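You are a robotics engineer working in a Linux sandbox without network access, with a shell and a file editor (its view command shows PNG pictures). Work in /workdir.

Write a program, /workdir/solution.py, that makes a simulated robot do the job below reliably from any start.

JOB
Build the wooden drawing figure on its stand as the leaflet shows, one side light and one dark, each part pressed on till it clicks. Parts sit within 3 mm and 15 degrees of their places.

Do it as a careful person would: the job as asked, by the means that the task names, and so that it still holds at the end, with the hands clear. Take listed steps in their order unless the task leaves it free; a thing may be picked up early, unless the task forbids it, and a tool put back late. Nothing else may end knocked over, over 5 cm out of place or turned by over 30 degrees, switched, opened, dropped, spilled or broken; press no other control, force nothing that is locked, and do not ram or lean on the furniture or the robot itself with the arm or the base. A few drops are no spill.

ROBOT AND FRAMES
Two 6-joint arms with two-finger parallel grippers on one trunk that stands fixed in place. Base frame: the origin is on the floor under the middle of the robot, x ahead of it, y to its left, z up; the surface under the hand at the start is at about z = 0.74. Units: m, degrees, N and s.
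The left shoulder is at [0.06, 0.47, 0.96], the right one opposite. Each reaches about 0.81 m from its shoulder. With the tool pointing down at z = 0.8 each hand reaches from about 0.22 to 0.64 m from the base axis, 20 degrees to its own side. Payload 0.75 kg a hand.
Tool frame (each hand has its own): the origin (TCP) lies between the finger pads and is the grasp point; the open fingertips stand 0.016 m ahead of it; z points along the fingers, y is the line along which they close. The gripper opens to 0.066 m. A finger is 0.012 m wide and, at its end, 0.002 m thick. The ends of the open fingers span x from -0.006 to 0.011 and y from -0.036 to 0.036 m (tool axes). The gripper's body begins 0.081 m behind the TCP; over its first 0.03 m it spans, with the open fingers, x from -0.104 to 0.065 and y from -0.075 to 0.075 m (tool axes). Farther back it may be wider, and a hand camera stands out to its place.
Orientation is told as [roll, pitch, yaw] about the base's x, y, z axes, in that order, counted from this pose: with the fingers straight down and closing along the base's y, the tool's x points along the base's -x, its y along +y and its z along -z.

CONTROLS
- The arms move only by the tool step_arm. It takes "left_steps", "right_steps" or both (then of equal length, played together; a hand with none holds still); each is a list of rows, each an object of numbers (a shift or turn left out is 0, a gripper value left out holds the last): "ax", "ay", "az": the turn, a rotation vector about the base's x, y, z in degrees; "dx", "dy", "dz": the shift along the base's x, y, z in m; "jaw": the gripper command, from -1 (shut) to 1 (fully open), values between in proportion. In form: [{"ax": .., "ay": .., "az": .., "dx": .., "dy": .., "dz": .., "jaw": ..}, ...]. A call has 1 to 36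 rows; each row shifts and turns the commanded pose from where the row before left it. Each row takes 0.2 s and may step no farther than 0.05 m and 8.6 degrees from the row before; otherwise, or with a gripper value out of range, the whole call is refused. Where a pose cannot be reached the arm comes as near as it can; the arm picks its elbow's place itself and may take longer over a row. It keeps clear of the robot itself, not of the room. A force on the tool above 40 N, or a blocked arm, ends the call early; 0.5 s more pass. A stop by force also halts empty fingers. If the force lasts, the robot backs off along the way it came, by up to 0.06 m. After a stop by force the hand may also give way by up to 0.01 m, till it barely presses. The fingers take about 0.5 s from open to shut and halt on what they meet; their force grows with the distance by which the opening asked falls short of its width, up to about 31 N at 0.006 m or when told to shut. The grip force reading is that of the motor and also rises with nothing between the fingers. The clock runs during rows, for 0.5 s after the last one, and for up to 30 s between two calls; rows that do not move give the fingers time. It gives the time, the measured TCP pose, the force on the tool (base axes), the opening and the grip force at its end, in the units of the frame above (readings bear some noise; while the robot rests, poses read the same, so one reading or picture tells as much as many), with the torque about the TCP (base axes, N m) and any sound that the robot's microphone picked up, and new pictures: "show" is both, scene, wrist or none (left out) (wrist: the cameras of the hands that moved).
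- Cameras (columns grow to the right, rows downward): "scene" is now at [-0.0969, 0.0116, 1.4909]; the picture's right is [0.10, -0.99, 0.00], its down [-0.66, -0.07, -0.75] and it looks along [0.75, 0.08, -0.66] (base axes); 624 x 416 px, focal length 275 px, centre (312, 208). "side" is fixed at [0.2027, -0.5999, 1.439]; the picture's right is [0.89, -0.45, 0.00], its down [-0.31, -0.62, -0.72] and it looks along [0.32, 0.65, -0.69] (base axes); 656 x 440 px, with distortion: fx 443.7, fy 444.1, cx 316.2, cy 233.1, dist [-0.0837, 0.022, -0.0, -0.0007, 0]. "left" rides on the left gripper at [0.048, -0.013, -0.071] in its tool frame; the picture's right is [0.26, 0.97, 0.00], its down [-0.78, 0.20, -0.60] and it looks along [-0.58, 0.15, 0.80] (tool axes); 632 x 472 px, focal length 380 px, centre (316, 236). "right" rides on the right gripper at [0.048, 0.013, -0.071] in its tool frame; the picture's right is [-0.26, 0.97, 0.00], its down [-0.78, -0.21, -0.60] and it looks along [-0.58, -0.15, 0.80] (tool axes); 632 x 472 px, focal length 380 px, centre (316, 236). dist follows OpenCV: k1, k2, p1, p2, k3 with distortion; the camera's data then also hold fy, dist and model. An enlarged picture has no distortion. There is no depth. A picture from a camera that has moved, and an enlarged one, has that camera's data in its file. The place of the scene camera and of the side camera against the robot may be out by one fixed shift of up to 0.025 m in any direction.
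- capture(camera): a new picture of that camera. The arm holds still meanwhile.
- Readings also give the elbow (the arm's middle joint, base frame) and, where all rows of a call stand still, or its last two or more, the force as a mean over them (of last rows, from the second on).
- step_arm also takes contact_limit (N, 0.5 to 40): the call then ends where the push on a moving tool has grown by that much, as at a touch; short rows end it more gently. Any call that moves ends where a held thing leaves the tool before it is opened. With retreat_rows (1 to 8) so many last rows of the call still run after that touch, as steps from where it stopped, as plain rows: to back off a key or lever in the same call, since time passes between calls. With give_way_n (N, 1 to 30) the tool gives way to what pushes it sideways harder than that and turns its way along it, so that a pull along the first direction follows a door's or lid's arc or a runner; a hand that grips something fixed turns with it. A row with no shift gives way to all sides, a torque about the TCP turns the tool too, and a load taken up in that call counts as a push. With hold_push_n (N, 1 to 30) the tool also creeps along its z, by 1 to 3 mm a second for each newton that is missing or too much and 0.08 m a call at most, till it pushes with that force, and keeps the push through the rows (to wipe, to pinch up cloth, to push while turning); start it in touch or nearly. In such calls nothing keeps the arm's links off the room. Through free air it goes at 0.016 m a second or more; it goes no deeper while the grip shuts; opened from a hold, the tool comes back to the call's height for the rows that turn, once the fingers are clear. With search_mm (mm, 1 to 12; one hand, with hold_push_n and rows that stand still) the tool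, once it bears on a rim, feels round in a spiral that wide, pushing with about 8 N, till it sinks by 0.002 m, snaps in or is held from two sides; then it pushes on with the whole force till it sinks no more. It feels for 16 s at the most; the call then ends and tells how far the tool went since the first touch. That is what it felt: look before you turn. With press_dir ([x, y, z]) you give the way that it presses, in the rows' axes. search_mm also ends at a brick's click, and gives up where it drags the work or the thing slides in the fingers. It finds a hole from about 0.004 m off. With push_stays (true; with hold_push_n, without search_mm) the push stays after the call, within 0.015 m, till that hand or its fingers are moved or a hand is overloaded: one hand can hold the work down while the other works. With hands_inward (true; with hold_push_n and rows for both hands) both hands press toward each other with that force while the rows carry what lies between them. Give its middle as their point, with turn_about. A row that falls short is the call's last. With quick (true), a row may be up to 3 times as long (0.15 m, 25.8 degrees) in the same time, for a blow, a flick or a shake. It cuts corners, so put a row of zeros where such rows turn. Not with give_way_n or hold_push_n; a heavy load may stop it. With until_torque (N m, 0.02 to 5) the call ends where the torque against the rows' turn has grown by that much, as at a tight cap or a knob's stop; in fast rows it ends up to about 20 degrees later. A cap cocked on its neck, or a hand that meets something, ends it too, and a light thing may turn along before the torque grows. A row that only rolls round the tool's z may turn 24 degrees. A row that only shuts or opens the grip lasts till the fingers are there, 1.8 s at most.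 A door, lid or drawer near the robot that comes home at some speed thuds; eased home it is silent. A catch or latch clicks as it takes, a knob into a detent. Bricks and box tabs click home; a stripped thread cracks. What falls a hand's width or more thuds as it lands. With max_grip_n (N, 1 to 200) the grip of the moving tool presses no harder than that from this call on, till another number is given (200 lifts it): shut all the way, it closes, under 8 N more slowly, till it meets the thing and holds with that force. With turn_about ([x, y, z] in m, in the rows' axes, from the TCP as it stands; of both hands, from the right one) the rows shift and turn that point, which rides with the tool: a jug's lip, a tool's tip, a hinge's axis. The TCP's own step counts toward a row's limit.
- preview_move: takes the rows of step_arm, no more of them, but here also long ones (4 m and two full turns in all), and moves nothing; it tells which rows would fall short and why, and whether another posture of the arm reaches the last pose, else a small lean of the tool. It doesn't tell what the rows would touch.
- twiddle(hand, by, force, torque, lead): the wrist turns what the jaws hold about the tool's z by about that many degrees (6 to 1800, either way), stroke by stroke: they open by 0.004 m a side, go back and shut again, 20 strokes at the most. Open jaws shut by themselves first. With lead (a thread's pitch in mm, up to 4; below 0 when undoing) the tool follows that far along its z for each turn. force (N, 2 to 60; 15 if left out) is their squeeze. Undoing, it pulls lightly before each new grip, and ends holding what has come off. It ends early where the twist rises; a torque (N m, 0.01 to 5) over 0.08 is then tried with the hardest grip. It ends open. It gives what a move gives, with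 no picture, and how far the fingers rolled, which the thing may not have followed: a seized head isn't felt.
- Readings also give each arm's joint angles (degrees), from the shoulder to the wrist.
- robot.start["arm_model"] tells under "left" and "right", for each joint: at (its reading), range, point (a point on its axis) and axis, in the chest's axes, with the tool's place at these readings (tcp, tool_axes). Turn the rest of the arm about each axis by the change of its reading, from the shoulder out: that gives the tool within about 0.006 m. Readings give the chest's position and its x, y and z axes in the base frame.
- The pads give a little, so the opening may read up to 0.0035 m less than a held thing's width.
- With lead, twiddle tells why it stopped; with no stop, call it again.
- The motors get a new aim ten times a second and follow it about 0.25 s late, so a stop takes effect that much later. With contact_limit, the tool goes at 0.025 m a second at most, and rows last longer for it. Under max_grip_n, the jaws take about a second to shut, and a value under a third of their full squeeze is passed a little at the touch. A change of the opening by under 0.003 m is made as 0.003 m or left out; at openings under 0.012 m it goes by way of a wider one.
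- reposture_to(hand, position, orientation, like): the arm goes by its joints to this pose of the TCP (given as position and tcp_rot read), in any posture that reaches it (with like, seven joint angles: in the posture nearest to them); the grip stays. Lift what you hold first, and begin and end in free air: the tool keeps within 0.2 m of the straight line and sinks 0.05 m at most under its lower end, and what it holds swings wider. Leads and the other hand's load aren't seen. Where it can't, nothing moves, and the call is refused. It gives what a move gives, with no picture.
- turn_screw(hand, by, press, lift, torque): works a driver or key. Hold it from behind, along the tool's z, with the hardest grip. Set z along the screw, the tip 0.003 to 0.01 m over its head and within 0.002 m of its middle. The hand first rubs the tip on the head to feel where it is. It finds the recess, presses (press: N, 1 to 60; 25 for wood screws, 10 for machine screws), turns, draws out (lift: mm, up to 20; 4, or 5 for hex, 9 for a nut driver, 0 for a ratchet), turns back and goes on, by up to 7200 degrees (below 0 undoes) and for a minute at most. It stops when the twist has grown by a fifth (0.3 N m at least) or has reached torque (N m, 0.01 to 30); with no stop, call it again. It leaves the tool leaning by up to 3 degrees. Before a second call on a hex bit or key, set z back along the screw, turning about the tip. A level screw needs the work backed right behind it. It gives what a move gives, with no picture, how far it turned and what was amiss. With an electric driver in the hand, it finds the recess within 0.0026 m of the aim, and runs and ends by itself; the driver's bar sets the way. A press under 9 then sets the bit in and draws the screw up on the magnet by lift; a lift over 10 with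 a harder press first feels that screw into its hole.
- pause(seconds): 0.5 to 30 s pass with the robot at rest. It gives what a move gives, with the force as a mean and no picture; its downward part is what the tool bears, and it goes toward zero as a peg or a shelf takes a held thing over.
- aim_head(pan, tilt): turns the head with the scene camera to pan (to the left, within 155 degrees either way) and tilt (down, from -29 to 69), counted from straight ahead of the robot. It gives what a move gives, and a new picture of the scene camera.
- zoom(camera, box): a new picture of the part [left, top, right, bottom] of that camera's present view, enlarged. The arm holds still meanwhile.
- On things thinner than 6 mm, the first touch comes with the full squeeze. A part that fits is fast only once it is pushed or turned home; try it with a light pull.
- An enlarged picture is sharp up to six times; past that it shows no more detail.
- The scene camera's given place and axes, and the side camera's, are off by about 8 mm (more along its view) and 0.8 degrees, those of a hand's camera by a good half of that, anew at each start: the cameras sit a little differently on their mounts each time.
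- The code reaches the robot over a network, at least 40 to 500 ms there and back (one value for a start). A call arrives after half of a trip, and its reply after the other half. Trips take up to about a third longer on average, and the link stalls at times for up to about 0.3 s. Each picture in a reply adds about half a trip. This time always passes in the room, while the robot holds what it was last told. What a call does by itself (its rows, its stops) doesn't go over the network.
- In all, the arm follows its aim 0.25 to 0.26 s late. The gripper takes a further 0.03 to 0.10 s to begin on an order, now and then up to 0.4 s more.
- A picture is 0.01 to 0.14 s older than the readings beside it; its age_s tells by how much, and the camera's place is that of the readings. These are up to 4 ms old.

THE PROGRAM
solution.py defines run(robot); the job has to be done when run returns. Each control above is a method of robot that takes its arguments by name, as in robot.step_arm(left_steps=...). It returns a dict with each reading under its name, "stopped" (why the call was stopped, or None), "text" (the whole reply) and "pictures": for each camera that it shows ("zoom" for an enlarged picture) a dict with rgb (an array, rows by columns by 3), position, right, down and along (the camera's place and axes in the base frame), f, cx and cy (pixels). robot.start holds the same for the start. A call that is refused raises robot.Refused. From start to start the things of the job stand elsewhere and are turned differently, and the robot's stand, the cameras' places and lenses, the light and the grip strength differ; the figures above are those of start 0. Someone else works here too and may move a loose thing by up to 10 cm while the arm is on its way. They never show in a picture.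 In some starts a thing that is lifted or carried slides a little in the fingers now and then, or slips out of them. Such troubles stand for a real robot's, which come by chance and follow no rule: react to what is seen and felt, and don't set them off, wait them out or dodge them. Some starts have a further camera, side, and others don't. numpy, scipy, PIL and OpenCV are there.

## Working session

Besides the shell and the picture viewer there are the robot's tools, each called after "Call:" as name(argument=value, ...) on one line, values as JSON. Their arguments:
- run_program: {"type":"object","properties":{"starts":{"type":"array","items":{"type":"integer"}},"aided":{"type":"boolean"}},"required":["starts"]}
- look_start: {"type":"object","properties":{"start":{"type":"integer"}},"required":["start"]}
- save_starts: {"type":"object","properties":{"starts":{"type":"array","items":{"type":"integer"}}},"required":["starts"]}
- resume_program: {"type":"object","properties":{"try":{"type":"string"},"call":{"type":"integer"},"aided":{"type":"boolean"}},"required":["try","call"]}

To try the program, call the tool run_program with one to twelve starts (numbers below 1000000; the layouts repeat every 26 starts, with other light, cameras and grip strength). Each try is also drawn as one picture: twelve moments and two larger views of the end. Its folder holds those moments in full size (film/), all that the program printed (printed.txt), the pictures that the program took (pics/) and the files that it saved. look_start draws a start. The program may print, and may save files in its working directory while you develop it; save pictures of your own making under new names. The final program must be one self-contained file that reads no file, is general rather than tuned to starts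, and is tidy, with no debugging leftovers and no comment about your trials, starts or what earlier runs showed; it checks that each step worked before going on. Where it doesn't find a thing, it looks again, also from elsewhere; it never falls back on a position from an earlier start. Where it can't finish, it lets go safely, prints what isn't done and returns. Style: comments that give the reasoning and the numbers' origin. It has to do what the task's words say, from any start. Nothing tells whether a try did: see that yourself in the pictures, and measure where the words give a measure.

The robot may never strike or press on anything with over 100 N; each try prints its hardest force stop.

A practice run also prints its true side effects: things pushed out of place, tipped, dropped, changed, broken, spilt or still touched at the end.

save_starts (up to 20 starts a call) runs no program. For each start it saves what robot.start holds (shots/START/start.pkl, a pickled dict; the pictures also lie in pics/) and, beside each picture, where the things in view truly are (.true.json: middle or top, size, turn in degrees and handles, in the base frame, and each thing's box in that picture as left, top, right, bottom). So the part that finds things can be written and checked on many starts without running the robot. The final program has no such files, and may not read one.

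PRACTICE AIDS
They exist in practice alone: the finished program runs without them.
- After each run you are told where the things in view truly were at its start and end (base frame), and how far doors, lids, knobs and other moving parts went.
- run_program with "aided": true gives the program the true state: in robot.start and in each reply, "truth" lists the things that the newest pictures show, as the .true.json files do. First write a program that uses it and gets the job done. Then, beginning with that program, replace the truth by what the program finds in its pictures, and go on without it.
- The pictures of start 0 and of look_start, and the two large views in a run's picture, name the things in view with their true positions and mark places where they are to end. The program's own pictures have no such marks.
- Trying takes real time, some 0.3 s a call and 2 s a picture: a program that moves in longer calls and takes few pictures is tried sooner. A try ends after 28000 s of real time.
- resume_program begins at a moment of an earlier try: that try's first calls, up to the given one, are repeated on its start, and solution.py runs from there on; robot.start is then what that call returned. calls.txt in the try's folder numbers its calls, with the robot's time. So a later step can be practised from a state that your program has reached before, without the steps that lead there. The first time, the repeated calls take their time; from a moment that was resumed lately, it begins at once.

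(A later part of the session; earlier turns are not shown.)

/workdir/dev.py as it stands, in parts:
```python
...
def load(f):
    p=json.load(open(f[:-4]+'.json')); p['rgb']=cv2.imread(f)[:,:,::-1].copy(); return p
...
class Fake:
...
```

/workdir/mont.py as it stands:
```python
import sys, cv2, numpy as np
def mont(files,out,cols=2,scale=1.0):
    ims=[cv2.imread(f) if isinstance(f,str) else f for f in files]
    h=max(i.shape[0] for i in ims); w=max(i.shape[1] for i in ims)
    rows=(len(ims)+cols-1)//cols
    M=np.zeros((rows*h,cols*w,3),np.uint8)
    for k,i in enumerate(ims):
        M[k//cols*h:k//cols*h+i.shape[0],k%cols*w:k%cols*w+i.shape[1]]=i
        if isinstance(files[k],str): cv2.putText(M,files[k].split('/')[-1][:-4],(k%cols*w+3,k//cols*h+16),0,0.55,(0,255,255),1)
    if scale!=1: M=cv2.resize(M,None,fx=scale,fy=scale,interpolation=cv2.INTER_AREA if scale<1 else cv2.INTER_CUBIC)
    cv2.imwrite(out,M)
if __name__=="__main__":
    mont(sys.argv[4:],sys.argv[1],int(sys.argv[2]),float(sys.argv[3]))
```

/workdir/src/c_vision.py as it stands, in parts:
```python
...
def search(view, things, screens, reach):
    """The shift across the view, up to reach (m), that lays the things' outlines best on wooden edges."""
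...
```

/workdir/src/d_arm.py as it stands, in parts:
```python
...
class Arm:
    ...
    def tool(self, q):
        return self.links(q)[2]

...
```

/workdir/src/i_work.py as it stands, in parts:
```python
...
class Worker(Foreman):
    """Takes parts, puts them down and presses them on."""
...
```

```bash
cd /workdir && cat src/i_work.py src/z_debug.py e10.py build.sh dev.py
```

```text
# ---------------------------------------------------------------------------
# Handling the parts
# ---------------------------------------------------------------------------

class Worker(Foreman):
    """Takes parts, puts them down and presses them on."""

    def take(self, name, step):
        """Takes a part as planned. Gives False, with nothing touched, if it doesn't lie as was thought."""
        arm, thing = step.arm, self.things[name]
        thing.T, opening = step.start, min(step.width + CLEARANCE, STROKE)

        def goal():
            return self.obstacles(thing).backed_off(thing.T @ step.grip, opening)[0]
        planned = goal()
        self.spent[name].append((arm.name, planned))
        self.travel(arm, lookout(planned))
        view, hand, _ = self.look(arm, 0.025)
        if thing.score < 0.6:
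            self.take_stock(TopView([view], [hand]))
        far, turned = gap(planned, goal())
        if self.things.get(name) is not thing or thing.score < 0.45 or far > 0.012 or turned > 12 * DEG:
            return False
        arm.jaws(opening)
        for back in (0.03, 0.012, 0, 0, 0):
            self.checked(arm.reach(goal() @ shift(0, 0, -back)))
            if back != 0.012:
                self.look(arm, 0)
            miss = (inv(goal()) @ arm.where())[:3, 3]
            log("miss", miss / MM, rotvec(inv(goal()) @ arm.where()) / DEG, "tips", self.obstacles().tips(arm.where(), arm.opening) / MM, arm.bias / MM)
            if (np.abs(miss) < np.multiply((2.5, 2.5, 1.5), MM)).all():
                break
        arm.jaws(0)
        arm.step([{}])
        log("closed", arm.opening / MM, step.width / MM)
        # The pads give by up to 3.5 mm. A rough grip may also turn the part between them.
        if arm.opening < (4 * MM if step.rough else step.width - 5 * MM) or arm.opening > step.width + 4 * MM:
            raise Setback(f"the fingers closed to {arm.opening / MM:.0f} mm on the {name}, not to {step.width / MM:.0f}")
        # The pads centre and square the part; along their faces it stays as it lay.
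        slip = inv(arm.where()) @ thing.T @ step.grip
        arm.grip = shift(slip[0, 3], 0, slip[2, 3]) @ ry(rotvec(slip)[1]) @ inv(step.grip)
        arm.load, arm.source = self.things.pop(name), arm.where()
        # The stand weighs 0.6 kg; the parts are too light to matter.
        arm.weight = 5.9 if name == "stand" else 0.0
        self.checked(arm.glide([hover(arm.T, 0.02), hover(arm.T, 0.05)]))
        self.look_in_hand(arm)
        return True

    def look_in_hand(self, arm):
        """Finds how the load sits between the fingers. Gives the hand's view, the hand and the load."""
        view, hand = self.hand_view(arm)
        if arm.opening < 4 * MM:
            raise Setback(f"the {arm.load.name} has left the fingers")
        pads, tried = hand.T @ shift(PADS * MM, 0, 0.008), []
        for pitch, slide in itertools.product((0, 15, -15), (0, 7, -7)):
            part = Thing(arm.load.name, pads @ shift(slide * MM) @ ry(pitch * DEG) @ inv(pads) @ hand.T @ arm.grip)
            slack = Slack([part], pads, (3, 1.5, 3), (4, 10, 3))
            fit([view], [part], [slack], (5, 4, 3, 2, 1, 1), [hand, *self.figure])
            tried.append(part)
            if part.score > 0.55:
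                break
        part = max(tried, key=lambda part: part.score + 0.1 * (part is tried[0]))
        change = inv(pads) @ part.T @ inv(hand.T @ arm.grip) @ pads
        if part.score > 0.45:
            arm.grip = inv(hand.T) @ part.T
        part.T = hand.T @ arm.grip
        log("held", view, [part], [hand], change[:3, 3] / MM, rotvec(change) / DEG, arm.opening / MM, len(tried))
        return view, hand, part

    def let_go(self, arm, T):
        """Opens the hand a little, leaving its load at T, and draws it back."""
        thing, arm.load, arm.weight = arm.load, None, 0.0
        thing.T, self.things[thing.name] = T, thing
        # The arm stops pushing as the fingers open, but its command stays; that is taken back in one row.
        arm.jaws(min(arm.opening + 9 * MM, STROKE))
        arm.drive([arm.q + arm.lag(arm.q, 0)], 1.2)
        return thing

    def withdraw(self, arm):
        self.checked(arm.glide([arm.T @ shift(0, 0, -0.025), lookout(arm.T)]))

    def put(self, arm, place, planned):
        """Puts a hand's load down at a place. If it has turned in the fingers, the planned tool pose is kept to as needed."""
        obstacles, middle = self.obstacles(arm), apply(place, arm.load.middle)
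        for share in (1, 0.7, 0.4, 0):
            T = blend(planned, place @ inv(arm.grip), share)
            T = shift(*middle - apply(T @ arm.grip, arm.load.middle)) @ T
            points = apply(T @ arm.grip, arm.load.points)
            T = hover(T, -min((points[:, 2] - self.board.floor(points)).min(), obstacles.tips(T, arm.opening)))
            if np.isfinite(strain(arm, np.array([T, lookout(T)])).sum() + obstacles.reaching(arm, T, arm.opening + 9 * MM)):
                break
        self.travel(arm, hover(T, 0.04))
        self.look(arm, 0.02)
        self.checked(arm.reach(hover(T, 0.012)))
        self.look(arm, 0)
        self.checked(arm.reach(hover(T, -1.5 * MM), 0.2))
        log("put down", share, (arm.where() - T)[:3, 3] / MM, arm.force)
        if arm.weight:
            arm.weight = 0.0
            arm.glide([arm.reading(hover(T, -1 * MM))], 0.2)
        thing = self.let_go(arm, arm.where() @ arm.grip)
        thing.T = turn(lean(thing), thing.centre) @ thing.T
        self.board.bear(thing, thing.centre + UP)
        self.withdraw(arm)
        view, hand, _ = self.look(arm, 0.01)
        if thing.score < 0.6:
            self.take_stock(TopView([view], [hand]))

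    def post_watcher(self, arm, point):
        """Brings a hand to where it sees a joint from the front and its own side, nearly level. Tells whether it can."""
        options = list(itertools.product((0.24, 0.30), (25, 40, 55), (12, 22, 34)))
        ways = [far * np.array([-np.sin(a * DEG) * np.cos(e * DEG), arm.side * np.cos(a * DEG) * np.cos(e * DEG), np.sin(e * DEG)])
                for far, a, e in options]
        costs = [((a - 35) / 20) ** 2 + ((e - 12) / 15) ** 2 + 5 * far for far, a, e in options]
        T = self.obstacles(arm).vantage(arm, point, ways, costs)
        if T is None:
            return False
        self.go(arm, T)
        return bool(self.look(arm, 0.04)[2])

    def hand_zoom(self, arm, point):
        """An enlarged picture of the 0.15 m around a point in a hand's view."""
        view = arm.lens
        view.T = arm.where() @ arm.camera
        pixel, depth = view.project(point)
        size = view.size * min(0.15 * view.f / depth / view.size[0], 1)
        corner = np.clip(pixel - size / 2, 0, view.size - size)
        return self.hand_view(arm, self.robot.zoom(camera=arm.name, box=[*corner.tolist(), *(corner + size).tolist()])["pictures"]["zoom"])[0]

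    def sight(self, arm, watcher, seat, reach=0.0):
        """Measures the held part against its seat (in the stand's frame), from all sides that can see the joint.

        Gives the part's pose in the seat's frame. With a reach, the hand may be off by that much.
        """
        point = (self.site @ seat)[:3, 3] + 0.015 * UP
        views = [self.scene_zoom(point)] + ([self.hand_zoom(watcher, point)] if watcher else [])
        own, hand, part = self.look_in_hand(arm)
        rig = [own, hand, part]
        figure = [thing for thing in self.figure if thing.name == "stand" or abs(thing.centre[2] - point[2]) < 0.12]
        slacks = [Slack([view], shift(*point), *sigmas) for view, sigmas in zip(views, ((2, 0.3), (4, 1.5)))]
        slacks.append(self.figure_slack(2, 1.5))
        if reach:
            for view, slack in zip(views, slacks):
                slack.move(np.r_[-search(view, figure, [hand, part], 0.008), 0, 0, 0])
            fit(views, figure, slacks, (3, 2, 1.5), [hand, part])
            across = np.vstack([view.T[:3, :2].T for view in views])
            found = np.concatenate([search(view, [part], [hand, *figure], reach) @ view.T[:3, :2] for view in views])
            change = shift(*np.linalg.solve(across.T @ across + 0.02 * np.eye(3), across.T @ found))
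            for member in rig:
                member.T = change @ member.T
        slacks += [Slack(rig, shift(*part.T[:3, 3]), 5, 2.5), Slack([part], hand.T @ shift(0, 0, 0.008), (1.5, 0.7, 1.5), (2, 4, 2))]
        fit(views + [own], figure + [part], slacks, (4, 3, 2, 1.5, 1, 0.7) if reach else (2.5, 1.5, 1, 0.7), [hand])
        arm.seen_at(hand.T)
        arm.grip = inv(hand.T) @ part.T
        if watcher:
            watcher.seen_at(views[1].T @ inv(watcher.camera))
        miss = inv(self.site @ seat) @ part.T
        for view in views + [own]:
            log("  ", view, figure + [part], [hand])
        log("sight", miss[:3, 3] / MM, rotvec(miss) / DEG, "inhand", slacks[-1].used[:3] / MM, slacks[-1].used[3:] / DEG,
            "off", arm.off / MM, rotvec(arm.askew) / DEG, "site", self.site[:3, 3] / MM, rotvec(self.site) / DEG)
        if min(part.score, np.mean([thing.score for thing in figure if thing.seen > 10] or [0])) < 0.35:
            raise Setback(f"the {part.name} and its seat don't show where they should")
        return miss

    def mount(self, arm, grip):
        """Brings a hand's load onto its pin and presses it home. Grip is the hold that was planned."""
        name = arm.load.name
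        seats = seat_of(name) @ symmetries(name)
        T = self.site @ seats @ inv(arm.grip)
        index = best_seat(arm, T, seat_costs(arm, name, T, 0), arm.opening, self.obstacles(), 7 * MM)[1]
        if index is None:
            raise Setback(f"the {name} sits too far askew in the fingers")
        seat = seats[index]
        goal = self.site @ seat
        # The rod meets the hips 2 mm before the pins do.
        top = (PIN + 2 * (name == "hips")) * MM
        self.travel(arm, entry(goal @ inv(arm.grip)))
        watcher = self.other(arm)
        if not self.post_watcher(watcher, goal[:3, 3]):
            watcher = None
        self.sight(arm, watcher, seat, 0.015)

        def lower(height):
            self.checked(arm.reach(self.site @ seat @ shift(0, 0, height) @ inv(arm.grip), 0.25))
            miss = (inv(self.site @ seat) @ arm.where() @ arm.grip)[:3, 3]
            log("lower", height / MM, miss / MM, arm.force, arm.bias / MM)
            if np.linalg.norm(miss - height * UP) > 0.01:
                raise Setback(f"the {name} is held up on its way down")
            return miss
        lower(top + 0.018)
        lower(top + 0.012)
        self.sight(arm, watcher, seat)
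        for _ in range(5):
            # The last two steps go the same way, so that no joint has to turn back near the pin.
            lower(top + 0.007)
            lower(top + 0.0025)
            if np.linalg.norm(self.sight(arm, watcher, seat)[:2, 3]) < 1.5 * MM:
                lower(top - 0.003)
                if lower(0)[2] < 4 * MM:
                    break
            lower(top + 0.012)
        else:
            raise Setback(f"the {name} doesn't find its pin")
        self.sight(arm, watcher, seat)
        for again in range(3):
            log("tips", lowest(inv(arm.grip), np.vstack([piece.points for piece in fingers(round(arm.opening, 3))])) / MM)
            self.press(arm, seat)
            thing = self.let_go(arm, self.site @ seat)
            if self.unlatched() < 0 or again == 2:
                break
            # Left to itself the part sets itself straight on its pin, and it can be taken as was planned.
            self.checked(arm.reach(self.site @ seat @ shift(0, 0, 2 * MM) @ grip))
            arm.jaws(0)
            arm.load, arm.grip = self.things.pop(name), inv(arm.where()) @ self.site @ seat @ shift(0, 0, 1 * MM)
            self.sight(arm, watcher, seat)
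        self.built.append(name)
        self.withdraw(arm)
        log("BUILT", name, self.unlatched())

    def unlatched(self):
        """How many of the figure's joints aren't home, going by the sounds."""
        return len(self.built) - 1 - sum(arm.snaps for arm in self.arms)

    def press(self, arm, seat):
        way, q = arm.last
        rest, thrust = q + arm.lag(q, way), arm.thrust(q, arm.grip[:3, 3])
        for push in (4, 7, 10, 13, 16):
            arm.drive([rest + push * thrust], 1)
            log("push", push, (inv(self.site @ seat) @ arm.where() @ arm.grip)[:3, 3] / MM, arm.force, arm.opening / MM)
            if self.unlatched() < 0:
                break

    def advance(self):
        """Does the next carry."""
        name = ORDER[len(self.built)]
        if name not in self.things:
            self.survey()
        if name not in self.things:
            self.seek([name])
        if name not in self.things:
            raise Setback(f"the {name} is not to be seen")
        if name == "stand":
            self.chosen_site = self.choose_site()
            if self.chosen_site is self.things[name].T:
                self.built.append(name)
                return
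        # The feet are too low to be in the way; from the shins on, the figure is.
        other, step = self.hemmed_in() if name == "light shin" else (None, None)
        if other is None:
            other, step = self.next_step(name)
        log("STEP", other, step.arm.name, step.cost, step.final, step.rough, (step.goal @ step.grip)[:3, 2] * 10, (step.goal @ step.grip)[:3, 0] * 10)
        if not self.take(other, step):
            return
        if step.final and other != "stand":
            self.mount(step.arm, step.grip)
        else:
            self.put(step.arm, step.goal, step.goal @ step.grip)
            self.spent[other].clear()
            self.moved.add(other)
import pickle, time, sys, re
np.set_printoptions(precision=2, suppress=True, linewidth=200)
_N = [0]; _T0 = time.time(); _CALLS = [0]; _TRUTH = {}; _LOG = open('log.txt', 'w'); _RAW = open('raw.txt', 'w')
def _draw(v, things, screens=()):
    im = np.clip(v.rgb[:, :, ::-1], 0, 255).astype(np.uint8).copy()
    o = Outline(v, things, screens)
    if len(o.places):
        d, s = o.find(.0008)
        for p, a, b, sc in zip(o.pixels, d, s, o.scale):
            cv2.circle(im, tuple(np.round(p * 8).astype(int)), 7, (255, 255, 0) if b > .3 and abs(a) < max(.0005, 1 / sc) else (255, 0, 255), -1, cv2.LINE_AA, 3)
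    return im
def _short(n): return ''.join(w[:2] for w in n.split()) if 'fore' not in n else n[:2] + 'fa'
def log(*words):
    out = []; words = list(words)
    while words:
        w = words.pop(0)
        if isinstance(w, View):
            things, screens = words.pop(0), words.pop(0); _N[0] += 1
            im = _draw(w, things, screens); cv2.putText(im, '%d' % _N[0], (5, 30), 0, 1, (0, 255, 255), 2)
            cv2.imwrite('d%03d.jpg' % _N[0], im)
            pickle.dump((_CALLS[0], w.T, [(t.name, t.T) for t in things], [(t.name, t.T) for t in screens]), open('d%03d.pkl' % _N[0], 'wb'))
            out.append('d%03d' % _N[0] + ' ' + ' '.join('%s:%.2f' % (_short(t.name), t.score) for t in things if t.seen > 10))
        elif isinstance(w, (float, np.floating)): out.append('%.2f' % w)
        elif isinstance(w, np.ndarray): out.append('[' + ' '.join('%.1f' % x for x in w.ravel()) + ']')
        else: out.append(str(w))
    print('c%d %ds %dp' % (_CALLS[0], time.time() - _T0, time.process_time()), *out, file=_LOG, flush=True)
class Spy:
    def __init__(s, robot): s._r = robot; s.start = robot.start; s.Refused = robot.Refused
    def __getattr__(s, n):
        def f(**k):
            r = getattr(s._r, n)(**k); _CALLS[0] += 1
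            for t in r.get('truth', []): _TRUTH[t['name']] = t
            print('#%d' % _CALLS[0], n, {a: ('%d rows' % len(b), np.round(np.sum([[w.get(x, 0) for x in ('dx', 'dy', 'dz')] for w in b], 0), 4).tolist(), b[-1].get('jaw')) if a.endswith('steps') else b for a, b in k.items()}, '\n' + r['text'], file=_RAW, flush=True)
            extra = [l for l in r['text'].split('\n') if not re.match(r'((left|right) joints allow a turn about the tool.s z of|time_s|(left|right)_(position|tcp_rot|force|mean force|moment|mean moment|finger_gap|grasp_force|joint angles|elbow)|chest (position|axes)|head pan, tilt):', l)]
            if n in ('step_arm', 'reposture_to') and (r['stopped'] or extra): log('reply', n, r['stopped'], extra)
            return r
        return f
import ctypes, glob, os
cv2.setNumThreads(1)
for _f in glob.glob(os.path.dirname(np.__file__) + '/../*.libs/*openblas*'):
    for _n in ('scipy_openblas_set_num_threads64_', 'scipy_openblas_set_num_threads'):
        try: getattr(ctypes.CDLL(_f), _n)(1)
        except Exception: pass
class _P(pickle.Pickler):
    def persistent_id(s, o):
        if isinstance(o, type) and globals().get(o.__name__) is o: return ('cls', o.__name__)
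        if isinstance(o, Spy): return ('robot', 0)
        if isinstance(o, list) and o and isinstance(o[0], Piece):
            for n, p in SHAPES.items():
                if p is o: return ('shape', n)
def dump(c):
    with open('state%04d.pkl' % _CALLS[0], 'wb') as f: _P(f).dump(c)
def restore(path, robot):
    class U(pickle.Unpickler):
        def persistent_load(s, p): return globals()[p[1]] if p[0] == 'cls' else SHAPES[p[1]] if p[0] == 'shape' else robot
    return U(open(path, 'rb')).load()
_LAG = open('lag.pkl', 'wb')
def laglog(arm, before, path, reply):
    pickle.dump((_CALLS[0], arm.name, before[0], before[1], np.array(path), arm.q, arm.weight, reply['stopped'], sys._getframe(2).f_code.co_name, getattr(arm, 'last', None)), _LAG); _LAG.flush()
RESUME = None
def run(robot):
    import traceback
    spy = Spy(robot)
    if RESUME:
        c = restore('/workdir/runs/%s/state%04d.pkl' % RESUME, spy); _CALLS[0] = RESUME[1]
    else:
        c = Worker(spy); c.begin()
    try:
        for k in range(45):
            if len(c.built) == len(ORDER): break
            dump(c); c.advance()
        for a in c.arms: c.park(a)
    except Setback as e: print('setback', e); log('SETBACK', e)
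    except Exception: print(traceback.format_exc()[-600:])
    print(c.built[-1], sum(a.snaps for a in c.arms), len(c.built) - 1, _CALLS[0], int(time.time() - _T0))
#!/bin/sh
# build.sh [extra.py]: development build with the debug hooks
cd /workdir; cat src/[a-z]_*.py $1 > solution.py; python3 -c "import ast;ast.parse(open('solution.py').read())"
import glob,json,pickle,os,sys,time
for _f in sorted(glob.glob('/workdir/src/[a-y]_*.py')): exec(compile(open(_f).read(),_f,'exec'))
from mont import mont
np.set_printoptions(precision=2,suppress=True,linewidth=200)
def load(f):
    p=json.load(open(f[:-4]+'.json')); p['rgb']=cv2.imread(f)[:,:,::-1].copy(); return p
def draw(v,things,screens=(),gain=1,k=1):
    im=cv2.resize(np.clip(v.rgb[:,:,::-1]*gain,0,255).astype(np.uint8),None,fx=k,fy=k)
    o=Outline(v,things,screens)
    if len(o.places):
        d,s=o.find(.0008)
        for p,a,b,sc in zip(o.pixels,d,s,o.scale): cv2.circle(im,tuple(np.round(((p+.5)*k-.5)*8).astype(int)),8,(255,255,0) if b>.3 and abs(a)<max(.0005,1/sc) else (255,0,255),-1,cv2.LINE_AA,3)
    return im
class Fake:
    def __init__(s,start): s.start=pickle.load(open(f'/workdir/shots/{start%26 if start%26<20 else 0}/start.pkl','rb'))
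def cell(path):
    d=pickle.load(open(path,'rb')); s=int(path.split('start')[1].split('/')[0])
    c=Worker(Fake(s)); c.things={n:Thing(n,T) for n,T in d['things'].items()}; c.clutter=d['clutter']; c.built=d['built']; c.scene_fix=d['fix']
    c.board=Board(d['board'])
    for a in c.arms:
        for k,v in d['arms'][a.name].items(): setattr(a,k,v)
        a.T=a.tool(a.q)
        if path.startswith("states"): a.note_pose(c.home(a)); a.aim=a.q
    return c
```

```bash
cd /workdir && ls runs | tail -20 && ls runs/027_start9 | head -30 && ls runs/028_start9 && cat rawv.py && tail -70 runs/027_start9/log.txt | cut -c1-260
```

```text
019_start7
020_start16
020_start4
020_start7
021_start16
021_start4
021_start7
022_start16
022_start4
022_start7
023_start4
024_start4
025_start4
026_start4
026_start7
026_start9
027_start4
027_start8
027_start9
028_start9
calls.txt
d001.jpg
d001.pkl
d002.jpg
d002.pkl
d003.jpg
d003.pkl
d004.jpg
d004.pkl
d005.jpg
d005.pkl
d006.jpg
d006.pkl
d007.jpg
d007.pkl
d008.jpg
d008.pkl
d009.jpg
d009.pkl
d010.jpg
d010.pkl
d011.jpg
d011.pkl
d012.jpg
d012.pkl
d013.jpg
d013.pkl
d014.jpg
d014.pkl
d015.jpg
calls.txt
film
film.png
pics
printed.txt
solution.py
import re,sys
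t=open(sys.argv[1]+'/raw.txt').read().split('\n#'); a,b_=int(sys.argv[2]),int(sys.argv[3]); s=sys.argv[4]
for b in t:
    m=re.match(r'#?(\d+) (\w+) (.*)',b)
    n=int(m[1])
    if a<=n<=b_:
        g=lambda k: (re.search(k+r': (.*)',b) or ['',''])[1]
        print(n,g('time_s'),m[2][:4],m[3][:62].ljust(62),g(s+'_position'),g(s+'_tcp_rot'),g(s+'_force'),g(s+'_moment'),g(s+'_finger_gap'),g(s+'_joint angles') if len(sys.argv)>5 else '',g('heard'))
c167 529s 82p reply step_arm None ['heard: snap']
c167 529s 82p push 13 [2.1 0.4 -0.7] [6.0 5.5 7.8] 42.60
c170 536s 82p BUILT dark foot 0
c170 541s 87p STEP light shin left 0.00 True False [-0.0 -9.4 -3.4] [0.1 3.4 -9.4]
c173 557s 89p look left d074 st:0.79 lifa:0.76 daupar:0.76 lish:0.88 lifo:0.51 dafo:0.41 bo:0.81 [-0.5 0.1 0.7] [2.6 -1.2 1.0]
c176 562s 89p look left d075 lifa:0.77 lish:0.93 [-0.4 0.7 -0.4] [3.2 -1.2 1.1]
c176 562s 89p miss [-1.8 -0.5 -28.9] [0.3 -0.1 -0.3] tips 27.55 [0.5 0.8 0.2]
c177 563s 89p miss [-0.1 -0.7 -9.5] [-0.1 0.2 0.1] tips 9.56 [0.8 0.4 1.4]
c179 567s 89p look left d076 lifa:0.87 lish:0.92 [-0.6 0.7 -0.3] [3.4 -1.2 1.2]
c179 567s 89p miss [1.0 -0.0 0.6] [-0.2 0.3 0.2] tips 0.15 [0.8 -0.3 1.5]
c181 571s 89p closed 14.90 14.93
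c183 577s 89p held d077 lish:0.89 [0.1 -0.0 0.5] [-0.5 -0.6 -0.4] 14.90 1
c186 601s 91p look right d078 st:0.74 lith:0.91 liupar:0.62 lifo:0.49 dafo:0.67 [1.0 -6.3 -5.0] [1.8 0.8 -1.2]
c189 608s 91p held d079 lish:0.78 [-0.0 -0.0 0.0] [-0.1 0.2 -0.2] 14.90 1
c189 609s 92p    d080 st:0.72 lifo:0.34 dafo:0.48 lish:0.84
c189 609s 92p    d081 st:0.72 lifo:0.34 dafo:0.48 lish:0.84
c189 609s 92p    d082 st:0.72 lifo:0.34 dafo:0.48 lish:0.84
c189 609s 92p sight [14.2 20.8 40.8] [0.5 -1.6 -1.4] inhand [-0.0 0.0 0.0] [0.1 0.0 -0.0] off [12.9 4.4 6.4] [4.4 -1.1 3.0] site [465.2 -32.5 750.7] [0.1 -0.2 -91.2]
c190 612s 92p lower 26.00 [-0.2 -1.0 27.8] [-1.0 1.8 3.1] [0.2 0.4 -0.9]
c191 614s 92p lower 20.00 [-0.6 0.2 18.5] [-7.7 4.8 4.4] [0.6 0.4 -0.1]
c194 620s 92p held d083 lish:0.77 [-0.0 0.0 -0.0] [0.1 0.2 -0.1] 14.90 1
c194 621s 93p    d084 st:0.72 lifo:0.39 dafo:0.47 lish:0.74
c194 621s 93p    d085 st:0.72 lifo:0.39 dafo:0.47 lish:0.74
c194 621s 93p    d086 st:0.72 lifo:0.39 dafo:0.47 lish:0.74
c194 621s 93p sight [0.7 -0.4 18.1] [0.2 -0.8 1.3] inhand [-0.0 0.0 -0.0] [0.1 0.5 -0.1] off [13.2 4.2 5.8] [2.8 -1.8 3.1] site [465.2 -32.3 750.7] [0.1 -0.2 -90.9]
c195 622s 93p lower 15.00 [-1.2 -0.8 14.3] [-9.3 5.2 4.3] [1.3 0.8 0.2]
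c196 624s 93p lower 10.50 [-1.2 0.1 9.1] [-8.6 4.9 5.2] [1.5 0.8 0.9]
c199 630s 93p held d087 lish:0.75 [0.0 -0.0 -0.1] [0.3 -0.1 0.3] 14.90 1
c199 630s 93p    d088 st:0.72 lifo:0.46 dafo:0.47 lish:0.72
c199 630s 93p    d089 st:0.72 lifo:0.46 dafo:0.47 lish:0.72
c199 630s 93p    d090 st:0.72 lifo:0.46 dafo:0.47 lish:0.72
c199 630s 93p sight [-0.7 -0.4 9.7] [0.4 -0.0 -0.2] inhand [0.1 0.0 0.0] [0.2 -0.1 -0.1] off [13.1 3.8 6.3] [2.2 -1.4 3.1] site [465.3 -32.3 750.7] [0.1 -0.2 -90.9]
c200 632s 93p lower 5.00 [0.4 -0.4 6.2] [-9.6 6.5 6.7] [1.3 1.0 0.3]
c201 634s 93p lower 0.00 [0.8 -1.5 6.4] [-7.4 4.4 8.1] [1.1 1.5 -1.5]
c202 636s 93p lower 20.00 [-0.0 1.7 16.0] [7.7 -7.4 -8.3] [1.1 0.6 0.5]
c203 637s 93p lower 15.00 [0.5 0.4 14.5] [-9.2 6.4 3.6] [0.8 0.4 0.7]
c204 639s 93p lower 10.50 [1.1 0.8 9.3] [-6.0 4.3 5.5] [0.3 0.0 1.3]
c207 647s 94p held d091 lish:0.75 [-0.2 0.0 0.1] [-0.2 -0.1 -0.0] 14.90 1
c207 647s 94p    d092 st:0.72 lifo:0.45 dafo:0.47 lish:0.72
c207 647s 94p    d093 st:0.72 lifo:0.45 dafo:0.47 lish:0.72
c207 647s 94p    d094 st:0.72 lifo:0.45 dafo:0.47 lish:0.72
c207 647s 94p sight [1.4 0.8 9.5] [0.3 0.1 0.4] inhand [0.4 -0.1 -0.4] [0.4 0.3 -0.2] off [13.4 3.9 6.6] [2.1 -1.4 3.1] site [465.5 -32.3 750.8] [0.1 -0.1 -90.9]
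c208 649s 94p lower 20.00 [-0.2 1.4 18.4] [8.4 -6.3 -8.3] [0.4 -0.7 1.5]
c209 651s 94p lower 15.00 [0.7 -1.3 15.4] [-8.2 7.4 4.8] [0.0 -0.1 1.3]
c210 652s 94p lower 10.50 [0.2 -1.4 12.8] [0.5 -1.4 3.7] [0.1 0.6 0.2]
c213 659s 94p held d095 lish:0.77 [-0.4 0.1 0.4] [-0.4 -0.1 0.2] 14.90 1
c213 659s 94p    d096 st:0.72 lifo:0.40 dafo:0.48 lish:0.73
c213 659s 94p    d097 st:0.72 lifo:0.40 dafo:0.48 lish:0.73
c213 659s 94p    d098 st:0.72 lifo:0.40 dafo:0.48 lish:0.73
c213 659s 94p sight [0.8 -1.6 12.7] [0.1 -0.6 0.1] inhand [0.0 -0.0 -0.1] [0.1 0.4 -0.2] off [13.3 3.6 6.3] [2.3 -1.5 3.1] site [465.5 -32.3 750.8] [0.1 -0.1 -90.9]
c214 661s 94p lower 20.00 [-1.1 1.7 20.2] [8.2 -7.7 -7.5] [0.5 -0.3 0.0]
c215 663s 94p lower 15.00 [-1.4 0.5 16.1] [-7.4 6.4 5.8] [1.3 -0.5 -0.5]
c216 664s 94p lower 10.50 [-0.4 -0.1 10.2] [-9.8 4.8 5.0] [1.4 -0.4 -0.4]
c219 671s 95p held d099 lish:0.75 [-0.0 0.0 0.0] [0.0 -0.1 0.1] 14.90 1
c219 671s 95p    d100 st:0.73 lifo:0.44 dafo:0.49 lish:0.72
c219 671s 95p    d101 st:0.73 lifo:0.44 dafo:0.49 lish:0.72
c219 671s 95p    d102 st:0.73 lifo:0.44 dafo:0.49 lish:0.72
c219 671s 95p sight [0.2 -0.1 10.2] [0.2 -0.1 0.1] inhand [0.1 -0.0 -0.1] [0.1 0.0 -0.1] off [13.4 4.1 6.6] [2.1 -1.4 3.0] site [465.4 -32.3 750.8] [0.1 -0.1 -90.9]
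c220 673s 95p lower 5.00 [0.4 -0.1 5.7] [-9.3 6.9 7.4] [1.2 -0.3 -0.7]
c221 675s 95p lower 0.00 [1.2 -1.9 6.1] [-7.6 6.2 9.0] [0.7 0.5 -1.5]
c222 677s 95p lower 20.00 [-1.3 0.4 16.8] [8.7 -7.0 -7.4] [1.3 0.2 0.1]
c223 678s 95p lower 15.00 [-0.4 0.8 13.0] [-8.0 6.0 5.5] [1.5 -0.2 1.1]
c224 680s 95p lower 10.50 [0.9 -0.1 11.2] [-8.8 6.1 4.3] [1.1 -0.1 0.8]
c227 687s 95p held d103 lish:0.77 [-0.3 -0.0 -0.3] [0.2 2.8 -0.5] 14.90 1
c227 687s 96p    d104 st:0.72 lifo:0.43 dafo:0.47 lish:0.72
c227 688s 96p    d105 st:0.72 lifo:0.43 dafo:0.47 lish:0.72
c227 688s 96p    d106 st:0.72 lifo:0.43 dafo:0.47 lish:0.72
c227 688s 96p sight [0.7 1.4 11.5] [3.3 0.7 0.4] inhand [0.1 -0.0 -0.1] [0.0 0.5 -0.3] off [13.3 4.2 6.4] [2.1 -1.5 3.0] site [465.4 -32.3 750.9] [0.1 -0.1 -90.9]
c228 690s 96p lower 20.00 [-0.4 -0.0 19.3] [5.6 -5.0 -1.7] [1.3 -0.1 1.1]
c228 690s 96p SETBACK the light shin doesn't find its pin
```

View /workdir/start0/pics/000_scene.png

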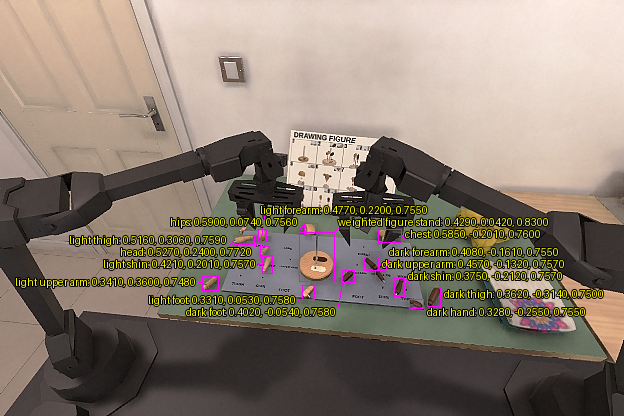

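```bash
cd /workdir && cat > a7.py <<'EOF'
from dev import *
def read(run):
    f=open(f'runs/{run}/lag.pkl','rb'); out=[]
    while True:
        try: out.append(pickle.load(f))
        except EOFError: return out
c=Worker(Fake(9))
A={a.name:a for a in c.arms}
if __name__=='__main__':
  for run in sys.argv[1:]:
    for call,name,q0,aim0,path,q,w,stopped,caller,last in read(run):
        a=A[name]
        if caller!='glide' or stopped: continue
        way,goal=last
        print(call,name[0],'move',((goal-q0)/DEG).round(1),'err',((q-goal)/DEG).round(2),'mm',((a.tool(q)-a.tool(goal))[:3,3]/MM).round(1))
EOF
export OMP_NUM_THREADS=1 OPENBLAS_NUM_THREADS=1; python3 a7.py 027_start9
```

```text
Traceback (most recent call last):
  File "/workdir/a7.py", line 14, in <module>
    way,goal=last
    ^^^^^^^^
TypeError: cannot unpack non-iterable NoneType object
```

```bash
cd /workdir && cat > a7.py <<'EOF'
from dev import *
def read(run):
    f=open(f'runs/{run}/lag.pkl','rb'); out=[]
    while True:
        try: out.append(list(pickle.load(f)))
        except EOFError: break
    for i,r in enumerate(out):
        nxt=[s for s in out[i+1:] if s[1]==r[1]]
        r[9]=nxt[0][9] if nxt else None
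    return out
c=Worker(Fake(9))
A={a.name:a for a in c.arms}
if __name__=='__main__':
  for run in sys.argv[1:]:
    for call,name,q0,aim0,path,q,w,stopped,caller,last in read(run):
        a=A[name]
        if caller!='glide' or stopped or last is None: continue
        way,goal=last
        f=lambda v,k=1:' '.join(('%5.'+str(k)+'f')%x for x in v)
        print('%3d'%call,name[0],'mv',f((goal-q0)/DEG),'|err',f((q-goal)/DEG,2),'|mm',f((a.tool(q)-a.tool(goal))[:3,3]/MM))
EOF
export OMP_NUM_THREADS=1 OPENBLAS_NUM_THREADS=1; python3 a7.py 027_start9
```

```text
 13 l mv  -0.2   4.5   0.2  -0.4  -4.2  -3.2 |err  0.10  0.03  0.50  0.02 -0.27  0.56 |mm  -1.9   1.3  -2.5
 15 l mv   0.2   1.3   0.4   0.1  -2.1  -0.8 |err  0.05  0.37 -0.30  0.29  0.26  0.06 |mm  -1.4  -0.5  -1.8
 16 l mv   0.2   0.5   1.0  -0.1  -1.9  -0.1 |err -0.08  0.09 -0.20  0.03  0.41  0.16 |mm   0.2   0.7   0.3
 18 l mv   0.0   0.0   0.2   0.1  -0.5  -0.0 |err -0.09 -0.16  0.09  0.06  0.12 -0.01 |mm   0.3   0.6   1.1
 20 l mv   0.1   0.3  -0.1   0.1  -0.1  -0.1 |err -0.09 -0.15 -0.13  0.10  0.18 -0.06 |mm   0.8  -0.4   1.9
 24 l mv   0.0  -5.1  -0.5  -0.3   5.6   1.0 |err  0.05  0.17 -0.15  0.06  0.06 -0.17 |mm  -0.5  -0.5  -0.8
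 28 l mv   0.0   3.3  -0.5   1.5  -2.7  -1.5 |err -0.09 -0.23  0.41 -0.11 -0.22 -0.14 |mm  -0.4   1.5   0.1
 30 l mv   0.1   2.1  -0.7   0.5  -1.2  -0.3 |err -0.09 -0.21 -0.01  0.19  0.09 -0.37 |mm   0.5  -0.2   1.8
 33 l mv  -0.3  -7.5  -3.3  -1.1  10.7   2.0 |err  0.01  0.19  0.13 -0.03 -0.23 -0.03 |mm  -0.3   0.3  -2.1
 38 l mv  -1.2   7.5  -1.6  -9.3  -2.3   9.4 |err  0.06 -0.16 -0.05  0.36  0.09 -0.65 |mm  -0.7  -0.4   0.9
 40 l mv  -1.5   2.2   0.0  -3.1  -2.2   2.7 |err  0.18 -0.25  0.04  0.17  0.33 -0.25 |mm  -0.8  -0.3   2.0
 41 l mv  -1.3   1.8  -0.4  -1.8  -1.5   1.2 |err  0.04 -0.09  0.05 -0.23  0.33  0.23 |mm   0.4   0.6   1.3
 45 l mv   0.0  -7.4   0.6   4.9   3.4  -7.7 |err  0.02  0.26  0.02 -0.20  0.00  0.32 |mm  -0.1   0.4  -1.7
 49 l mv   0.1   0.7   4.5  -7.3  -7.0   8.4 |err  0.16  0.06  0.20  0.06  0.26 -0.09 |mm  -1.7   1.3  -0.8
 51 l mv   0.1   1.9  -0.6  -0.9  -1.3   2.0 |err -0.05 -0.13  0.31 -0.07 -0.09  0.09 |mm  -0.1   1.2  -0.0
 54 l mv   7.7  -3.5  -2.8   5.9   8.2  -1.9 |err  0.21  0.18  0.31 -0.32 -0.10  0.43 |mm  -1.2   0.6  -2.0
 60 l mv   3.8  -6.8  18.2   0.5 -16.6  -0.3 |err  0.14  0.11  0.18  0.27 -0.08 -0.35 |mm  -1.9  -0.9  -1.2
 62 l mv   1.1   0.4   1.6   0.2  -2.2  -1.1 |err  0.33  0.01 -0.04  0.02 -0.04  0.34 |mm  -1.7  -2.0   0.0
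 63 l mv   0.4   0.6   0.9   0.5  -1.5  -0.8 |err  0.14  0.11 -0.24 -0.03 -0.09  0.27 |mm   0.2  -1.3  -0.4
 67 l mv   0.0  -6.0   0.8  -0.7   4.1   3.2 |err  0.03  0.17  0.10  0.13 -0.01 -0.10 |mm  -1.1   0.0  -1.5
 75 l mv   1.9   2.2  -0.4   2.8  -4.1  -3.8 |err  0.14 -0.23  0.25 -0.02 -0.27  0.02 |mm  -0.7  -0.4   1.0
 76 l mv  -0.2   1.0  -0.3   0.8  -0.1  -1.0 |err  0.17 -0.09  0.15  0.01 -0.38  0.07 |mm  -0.5  -0.8   0.2
 80 l mv  -0.0   0.1   1.3   2.6  -1.4  -1.9 |err -0.02 -0.14  0.74  0.22 -0.60 -0.38 |mm  -0.6   2.4  -2.6
 81 l mv   0.1   0.7  -1.1  -0.1   0.4   0.3 |err  0.08 -0.00  0.32  0.24 -0.08 -0.11 |mm  -1.7   0.3  -1.5
 85 l mv  -0.3   0.8  -0.6   0.7   0.4  -1.7 |err  0.15 -0.19  0.26  0.45 -0.08 -0.49 |mm  -1.6  -1.1   1.1
 86 l mv  -0.2   0.9  -0.3   0.4  -0.2  -0.6 |err  0.15 -0.42 -0.37  0.47  0.25 -0.15 |mm   0.3  -4.0   7.2
 87 l mv  -0.2  -2.0   1.2  -2.5   0.7   2.5 |err  0.21  0.08  0.39  0.00 -0.54 -0.08 |mm  -1.6   0.2  -3.1
 88 l mv  -0.2   0.4  -0.8   0.1   0.5  -0.1 |err  0.11 -0.08  0.38  0.54 -0.39 -0.72 |mm  -1.0  -0.2  -0.7
 89 l mv  -0.1   0.6  -0.5   0.0   0.1   0.1 |err  0.10  0.35 -0.11  0.09 -0.14  0.11 |mm  -0.6  -0.5  -2.9
 93 l mv   0.1   0.1   0.1  -0.3  -0.4   0.5 |err  0.06  0.24  0.10  0.45 -0.18 -0.28 |mm  -0.8  -0.1  -2.5
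 94 l mv  -0.0   0.4  -0.2   0.2  -0.1  -0.4 |err  0.03 -0.06  0.08  0.79 -0.15 -0.79 |mm   0.0  -1.2   1.3
105 l mv  -0.8   0.6  -2.0  -1.7   4.6  -0.7 |err  0.11 -0.00  0.14 -0.22 -0.27 -0.41 |mm  -0.6   0.1  -1.1
115 l mv  -5.3 -11.6  12.7   0.9   3.0  -5.1 |err  0.04  0.45 -0.12  0.45 -0.07 -0.41 |mm  -0.3  -0.8  -3.0
120 r mv   2.5   9.0  -2.9   4.6  -1.2  -2.9 |err -0.06 -0.29  0.39 -0.07  0.04 -0.08 |mm  -1.4  -1.3   0.7
122 r mv   1.5   2.8  -1.9   1.5  -1.0  -0.9 |err -0.06  0.05  0.02  0.07  0.04  0.06 |mm   0.1  -0.4  -0.3
123 r mv   1.1   1.5  -0.8   1.3  -1.0  -0.8 |err  0.00 -0.24  0.12  0.01 -0.00  0.26 |mm  -0.0   0.0   1.4
125 r mv  -0.1   0.6   0.2   1.3   0.0  -1.3 |err -0.03 -0.24 -0.04  0.13  0.01 -0.14 |mm   1.2   0.6   2.1
129 r mv   0.0  -7.4   0.6  -6.0   3.0   8.5 |err -0.03  0.09 -0.08 -0.06  0.32  0.00 |mm  -0.7  -0.0  -0.1
137 r mv   2.9   1.3  -5.2 -10.1  -2.4  11.3 |err  0.00  0.21 -0.23 -0.38  0.06  0.38 |mm   0.1   0.0  -1.4
138 r mv  -0.0   0.5   0.2   1.0  -0.2  -1.3 |err -0.02  0.24 -0.16 -0.52  0.17  0.36 |mm  -0.7  -0.5  -2.2
142 r mv  -0.0   0.6  -0.8  -1.3   0.4   0.4 |err -0.05  0.15 -0.14  0.11  0.02  0.29 |mm   0.7   0.0  -0.5
143 r mv   0.1   0.4   0.2   0.6  -0.2  -1.2 |err  0.07  0.34 -0.17  0.16 -0.10  0.11 |mm  -0.0   0.7  -2.3
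147 r mv   0.0  -0.1   1.6   3.5  -1.3  -2.6 |err  0.00 -0.11 -0.08 -0.55 -0.11  0.56 |mm   0.4  -0.3   0.6
148 r mv   0.0   0.9  -0.1   1.3  -0.1  -1.5 |err  0.01 -0.00 -0.26 -0.56  0.05  0.67 |mm   0.5   0.3   0.6
159 r mv  -0.0  -1.0   1.3   0.1  -0.1  -0.2 |err -0.06  0.19 -0.18 -0.29  0.09  0.39 |mm   0.3  -0.4  -1.2
170 r mv  -7.0  -9.9  10.5  -3.1   4.7  -2.5 |err -0.13  0.15 -0.01 -0.03  0.19 -0.03 |mm  -0.0  -0.8  -1.0
175 l mv  -0.7   5.5  -0.0  -3.9  -2.9   2.4 |err  0.24 -0.12  0.28 -0.14 -0.46  0.47 |mm  -1.0  -1.5  -0.4
177 l mv  -0.5   0.4   2.4  -0.6  -3.0   0.1 |err  0.18  0.23  0.15 -0.21 -0.21  0.25 |mm  -1.2  -0.1  -2.6
178 l mv  -0.4   0.4   0.7   0.0  -1.3  -0.1 |err  0.07 -0.04  0.52 -0.21 -0.43  0.09 |mm  -0.9   1.0  -1.8
182 l mv   0.0  -5.0  -0.7   0.4   5.5  -1.6 |err  0.05  0.27 -0.41 -0.05 -0.04 -0.17 |mm   0.9  -1.5  -0.6
190 l mv   3.0   1.9   0.0   5.1  -2.2  -1.7 |err  0.06 -0.09 -0.07  0.01  0.16 -0.35 |mm  -0.4  -0.9   1.7
191 l mv  -0.1   1.0  -0.1   0.6   0.0  -0.6 |err  0.12 -0.04  0.18  0.17 -0.14 -0.42 |mm  -1.0  -0.3  -0.6
195 l mv  -0.5   1.0  -1.3  -1.9   1.5   1.6 |err  0.25 -0.04  0.30  0.56 -0.13 -0.53 |mm  -1.9  -1.1  -0.6
196 l mv  -0.3   0.6  -0.6  -0.3   0.3   0.1 |err  0.21  0.04  0.16 -0.04 -0.10  0.18 |mm  -2.3  -0.8  -1.6
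200 l mv  -0.3   0.7  -0.3   0.7   0.5  -0.8 |err  0.19 -0.06  0.10  0.24 -0.10 -0.32 |mm  -1.2  -1.2   0.3
201 l mv  -0.2   0.8  -0.3   0.2   0.2  -0.4 |err  0.19 -0.53  0.32  0.94  0.28 -0.76 |mm  -0.8  -2.0   6.0
202 l mv  -0.2  -2.0   0.6  -2.4  -0.6   2.9 |err  0.10  0.14  0.39  0.76 -0.07 -0.88 |mm  -1.1   0.2  -2.5
203 l mv  -0.0   0.3  -0.7  -0.5   0.0   0.6 |err  0.05  0.12  0.06  0.29  0.03 -0.04 |mm  -0.5  -0.2  -1.0
204 l mv  -0.0   0.4  -0.2   0.1   0.0  -0.5 |err -0.02  0.21  0.08  0.45 -0.02 -0.50 |mm   0.2   0.4  -1.9
208 l mv  -0.0  -1.4   0.4  -0.9   0.3   1.2 |err -0.08  0.20  0.44  0.75  0.12 -0.89 |mm  -0.4   1.5  -3.0
209 l mv   0.1   0.5  -0.8  -0.4  -0.1   0.4 |err  0.10  0.12  0.00  0.43 -0.24 -0.23 |mm   0.3  -0.6  -1.1
210 l mv  -0.1   0.4   0.0   0.0   0.4  -0.5 |err  0.12 -0.00 -0.09  0.26 -0.03 -0.50 |mm  -0.1  -1.2   1.0
214 l mv  -0.3  -1.1   0.5  -0.9   0.4   1.4 |err -0.05 -0.21  0.31 -0.27  0.07  0.18 |mm  -1.0   1.1   0.1
215 l mv   0.1   1.0  -0.8   0.6  -0.0  -0.6 |err  0.10 -0.50  0.85  0.56 -0.12 -0.61 |mm  -2.0   0.8   1.1
216 l mv  -0.1   1.3  -1.3  -0.3   0.2   0.2 |err  0.10 -0.29  0.43 -0.01 -0.13 -0.08 |mm  -1.6   0.3   0.2
220 l mv  -0.1   1.0  -0.7   0.3   0.4  -0.4 |err  0.01 -0.23  0.19 -0.24  0.07  0.23 |mm  -0.9   0.2   1.1
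221 l mv  -0.0   0.9  -0.4   0.7   0.0  -0.9 |err  0.04 -0.61  0.14  0.23  0.32  0.14 |mm  -0.1  -1.2   6.7
222 l mv  -0.1  -2.2   1.0  -1.7  -0.6   2.0 |err  0.13  0.05  0.53  0.91  0.13 -1.07 |mm  -2.0   0.1  -1.7
223 l mv  -0.2   0.5  -0.9  -0.7  -0.1   0.8 |err  0.13 -0.06  0.57  0.57 -0.24 -0.44 |mm  -1.6   0.5  -2.1
224 l mv  -0.1   0.6  -0.8  -0.3   0.3   0.1 |err  0.15 -0.17  0.53  0.84 -0.33 -0.67 |mm  -0.7   0.1  -0.4
```

```bash
cd /workdir && grep -l "search_mm\|hold_push" e*.py runs/*/solution.py | head; grep -n "search_mm\|hold_push" e*.py | cut -c1-220; cat runs/028_start9/printed.txt | cut -c1-250 | head -40; cat runs/028_start9/solution.py | tail -40
```

```text
start [0.4533, -0.0112, 0.8182] [-7.5, 6.5, 8.8] None [([0.462, -0.031, 0.83], -92.0, 0), ([0.453, -0.013, 0.781], -88.0, 0), ([0.465, -0.014, 0.823], 78.0, 4)]
0 [0.4523, -0.0113, 0.8121] [-2.7, 2.0, 6.9] snap [([0.462, -0.031, 0.83], -92.0, 0), ([0.453, -0.013, 0.781], -88.0, 0), ([0.464, -0.014, 0.817], 78.0, 4)]
1 [0.4523, -0.0115, 0.8119] [-0.3, 1.1, 8.8] None [([0.462, -0.031, 0.83], -92.0, 0), ([0.453, -0.013, 0.781], -88.0, 0), ([0.464, -0.014, 0.817], 79.0, 4)]
2 [0.4521, -0.0115, 0.8118] [0.4, 0.1, 10.9] None [([0.462, -0.031, 0.83], -92.0, 0), ([0.453, -0.013, 0.781], -88.0, 0), ([0.464, -0.014, 0.817], 79.0, 4)]
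3 [0.452, -0.0117, 0.8116] [0.0, 2.0, 14.3] None [([0.462, -0.031, 0.83], -92.0, 0), ([0.453, -0.013, 0.781], -88.0, 0), ([0.464, -0.014, 0.817], 79.0, 4)]
4 [0.4516, -0.0116, 0.8115] [1.7, -0.1, 13.9] None [([0.462, -0.031, 0.83], -92.0, 0), ([0.453, -0.013, 0.781], -88.0, 0), ([0.464, -0.014, 0.817], 79.0, 4)]
open [0.4468, -0.0063, 0.7917] [1.6, -1.5, 5.6] None [([0.462, -0.031, 0.83], -92.0, 0), ([0.453, -0.013, 0.781], -88.0, 0), ([0.463, -0.012, 0.817], 79.0, 0)]
import numpy as np, re
def run(robot):
    raw=open('/workdir/runs/027_start9/raw.txt').read()
    box=eval(re.search(r"#218 zoom (.*)",raw)[1])['box']
    c=np.array([box[0]+box[2],box[1]+box[3]])/2; b=[c[0]-52,c[1]-39-10,c[0]+52,c[1]+39-10]
    def tell(tag, r):
        z = robot.zoom(camera="right", box=[float(x) for x in b])
        t = [(t['centre'],t['yaw'],t['tilt']) for t in z['truth'] if t['name'] in ('light foot','light shin','weighted figure stand')]
        print(tag, r.get('left_position'), r.get('left_force'), r.get('heard'), t)
    tell('start', robot.start)
    for k in range(5):
        tell(k, robot.step_arm(left_steps=[dict(dx=-.002, dy=.0017, dz=-.006), {}]))
    tell('open', robot.step_arm(left_steps=[{'jaw': -0.3}]))
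```

```bash
cd /workdir && cat > solution.py <<'EOF'
import numpy as np, re
def run(robot):
    raw=open('/workdir/runs/027_start9/raw.txt').read()
    box=eval(re.search(r"#218 zoom (.*)",raw)[1])['box']
    c=np.array([box[0]+box[2],box[1]+box[3]])/2; b=[c[0]-52,c[1]-39-10,c[0]+52,c[1]+39-10]
    def tell(tag, r):
        z = robot.zoom(camera="right", box=[float(x) for x in b])
        t = [(t['centre'],t['yaw'],t['tilt']) for t in z['truth'] if t['name'] in ('light foot','light shin','weighted figure stand')]
        extra = [l for l in r['text'].split('\n') if not re.match(r'((left|right) joints allow a turn about the tool.s z of|(left|right)_(position|tcp_rot|force|mean force|moment|mean moment|finger_gap|grasp_force|joint angles|elbow)|chest (position|axes)|head pan, tilt):', l)]
        print(tag, r.get('left_position'), r.get('left_force'), extra, t)
    tell('start', robot.start)
    tell('side', robot.step_arm(left_steps=[dict(dx=.003), {}]))
    tell('search', robot.step_arm(left_steps=[{}]*5, hold_push_n=9, search_mm=5, press_dir=[0,0,-1]))
    tell('wait', robot.step_arm(left_steps=[{}]))
    tell('open', robot.step_arm(left_steps=[{'jaw': -0.3}]))
    tell('wait', robot.step_arm(left_steps=[{}]))
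EOF
```

```text
(no output)
```

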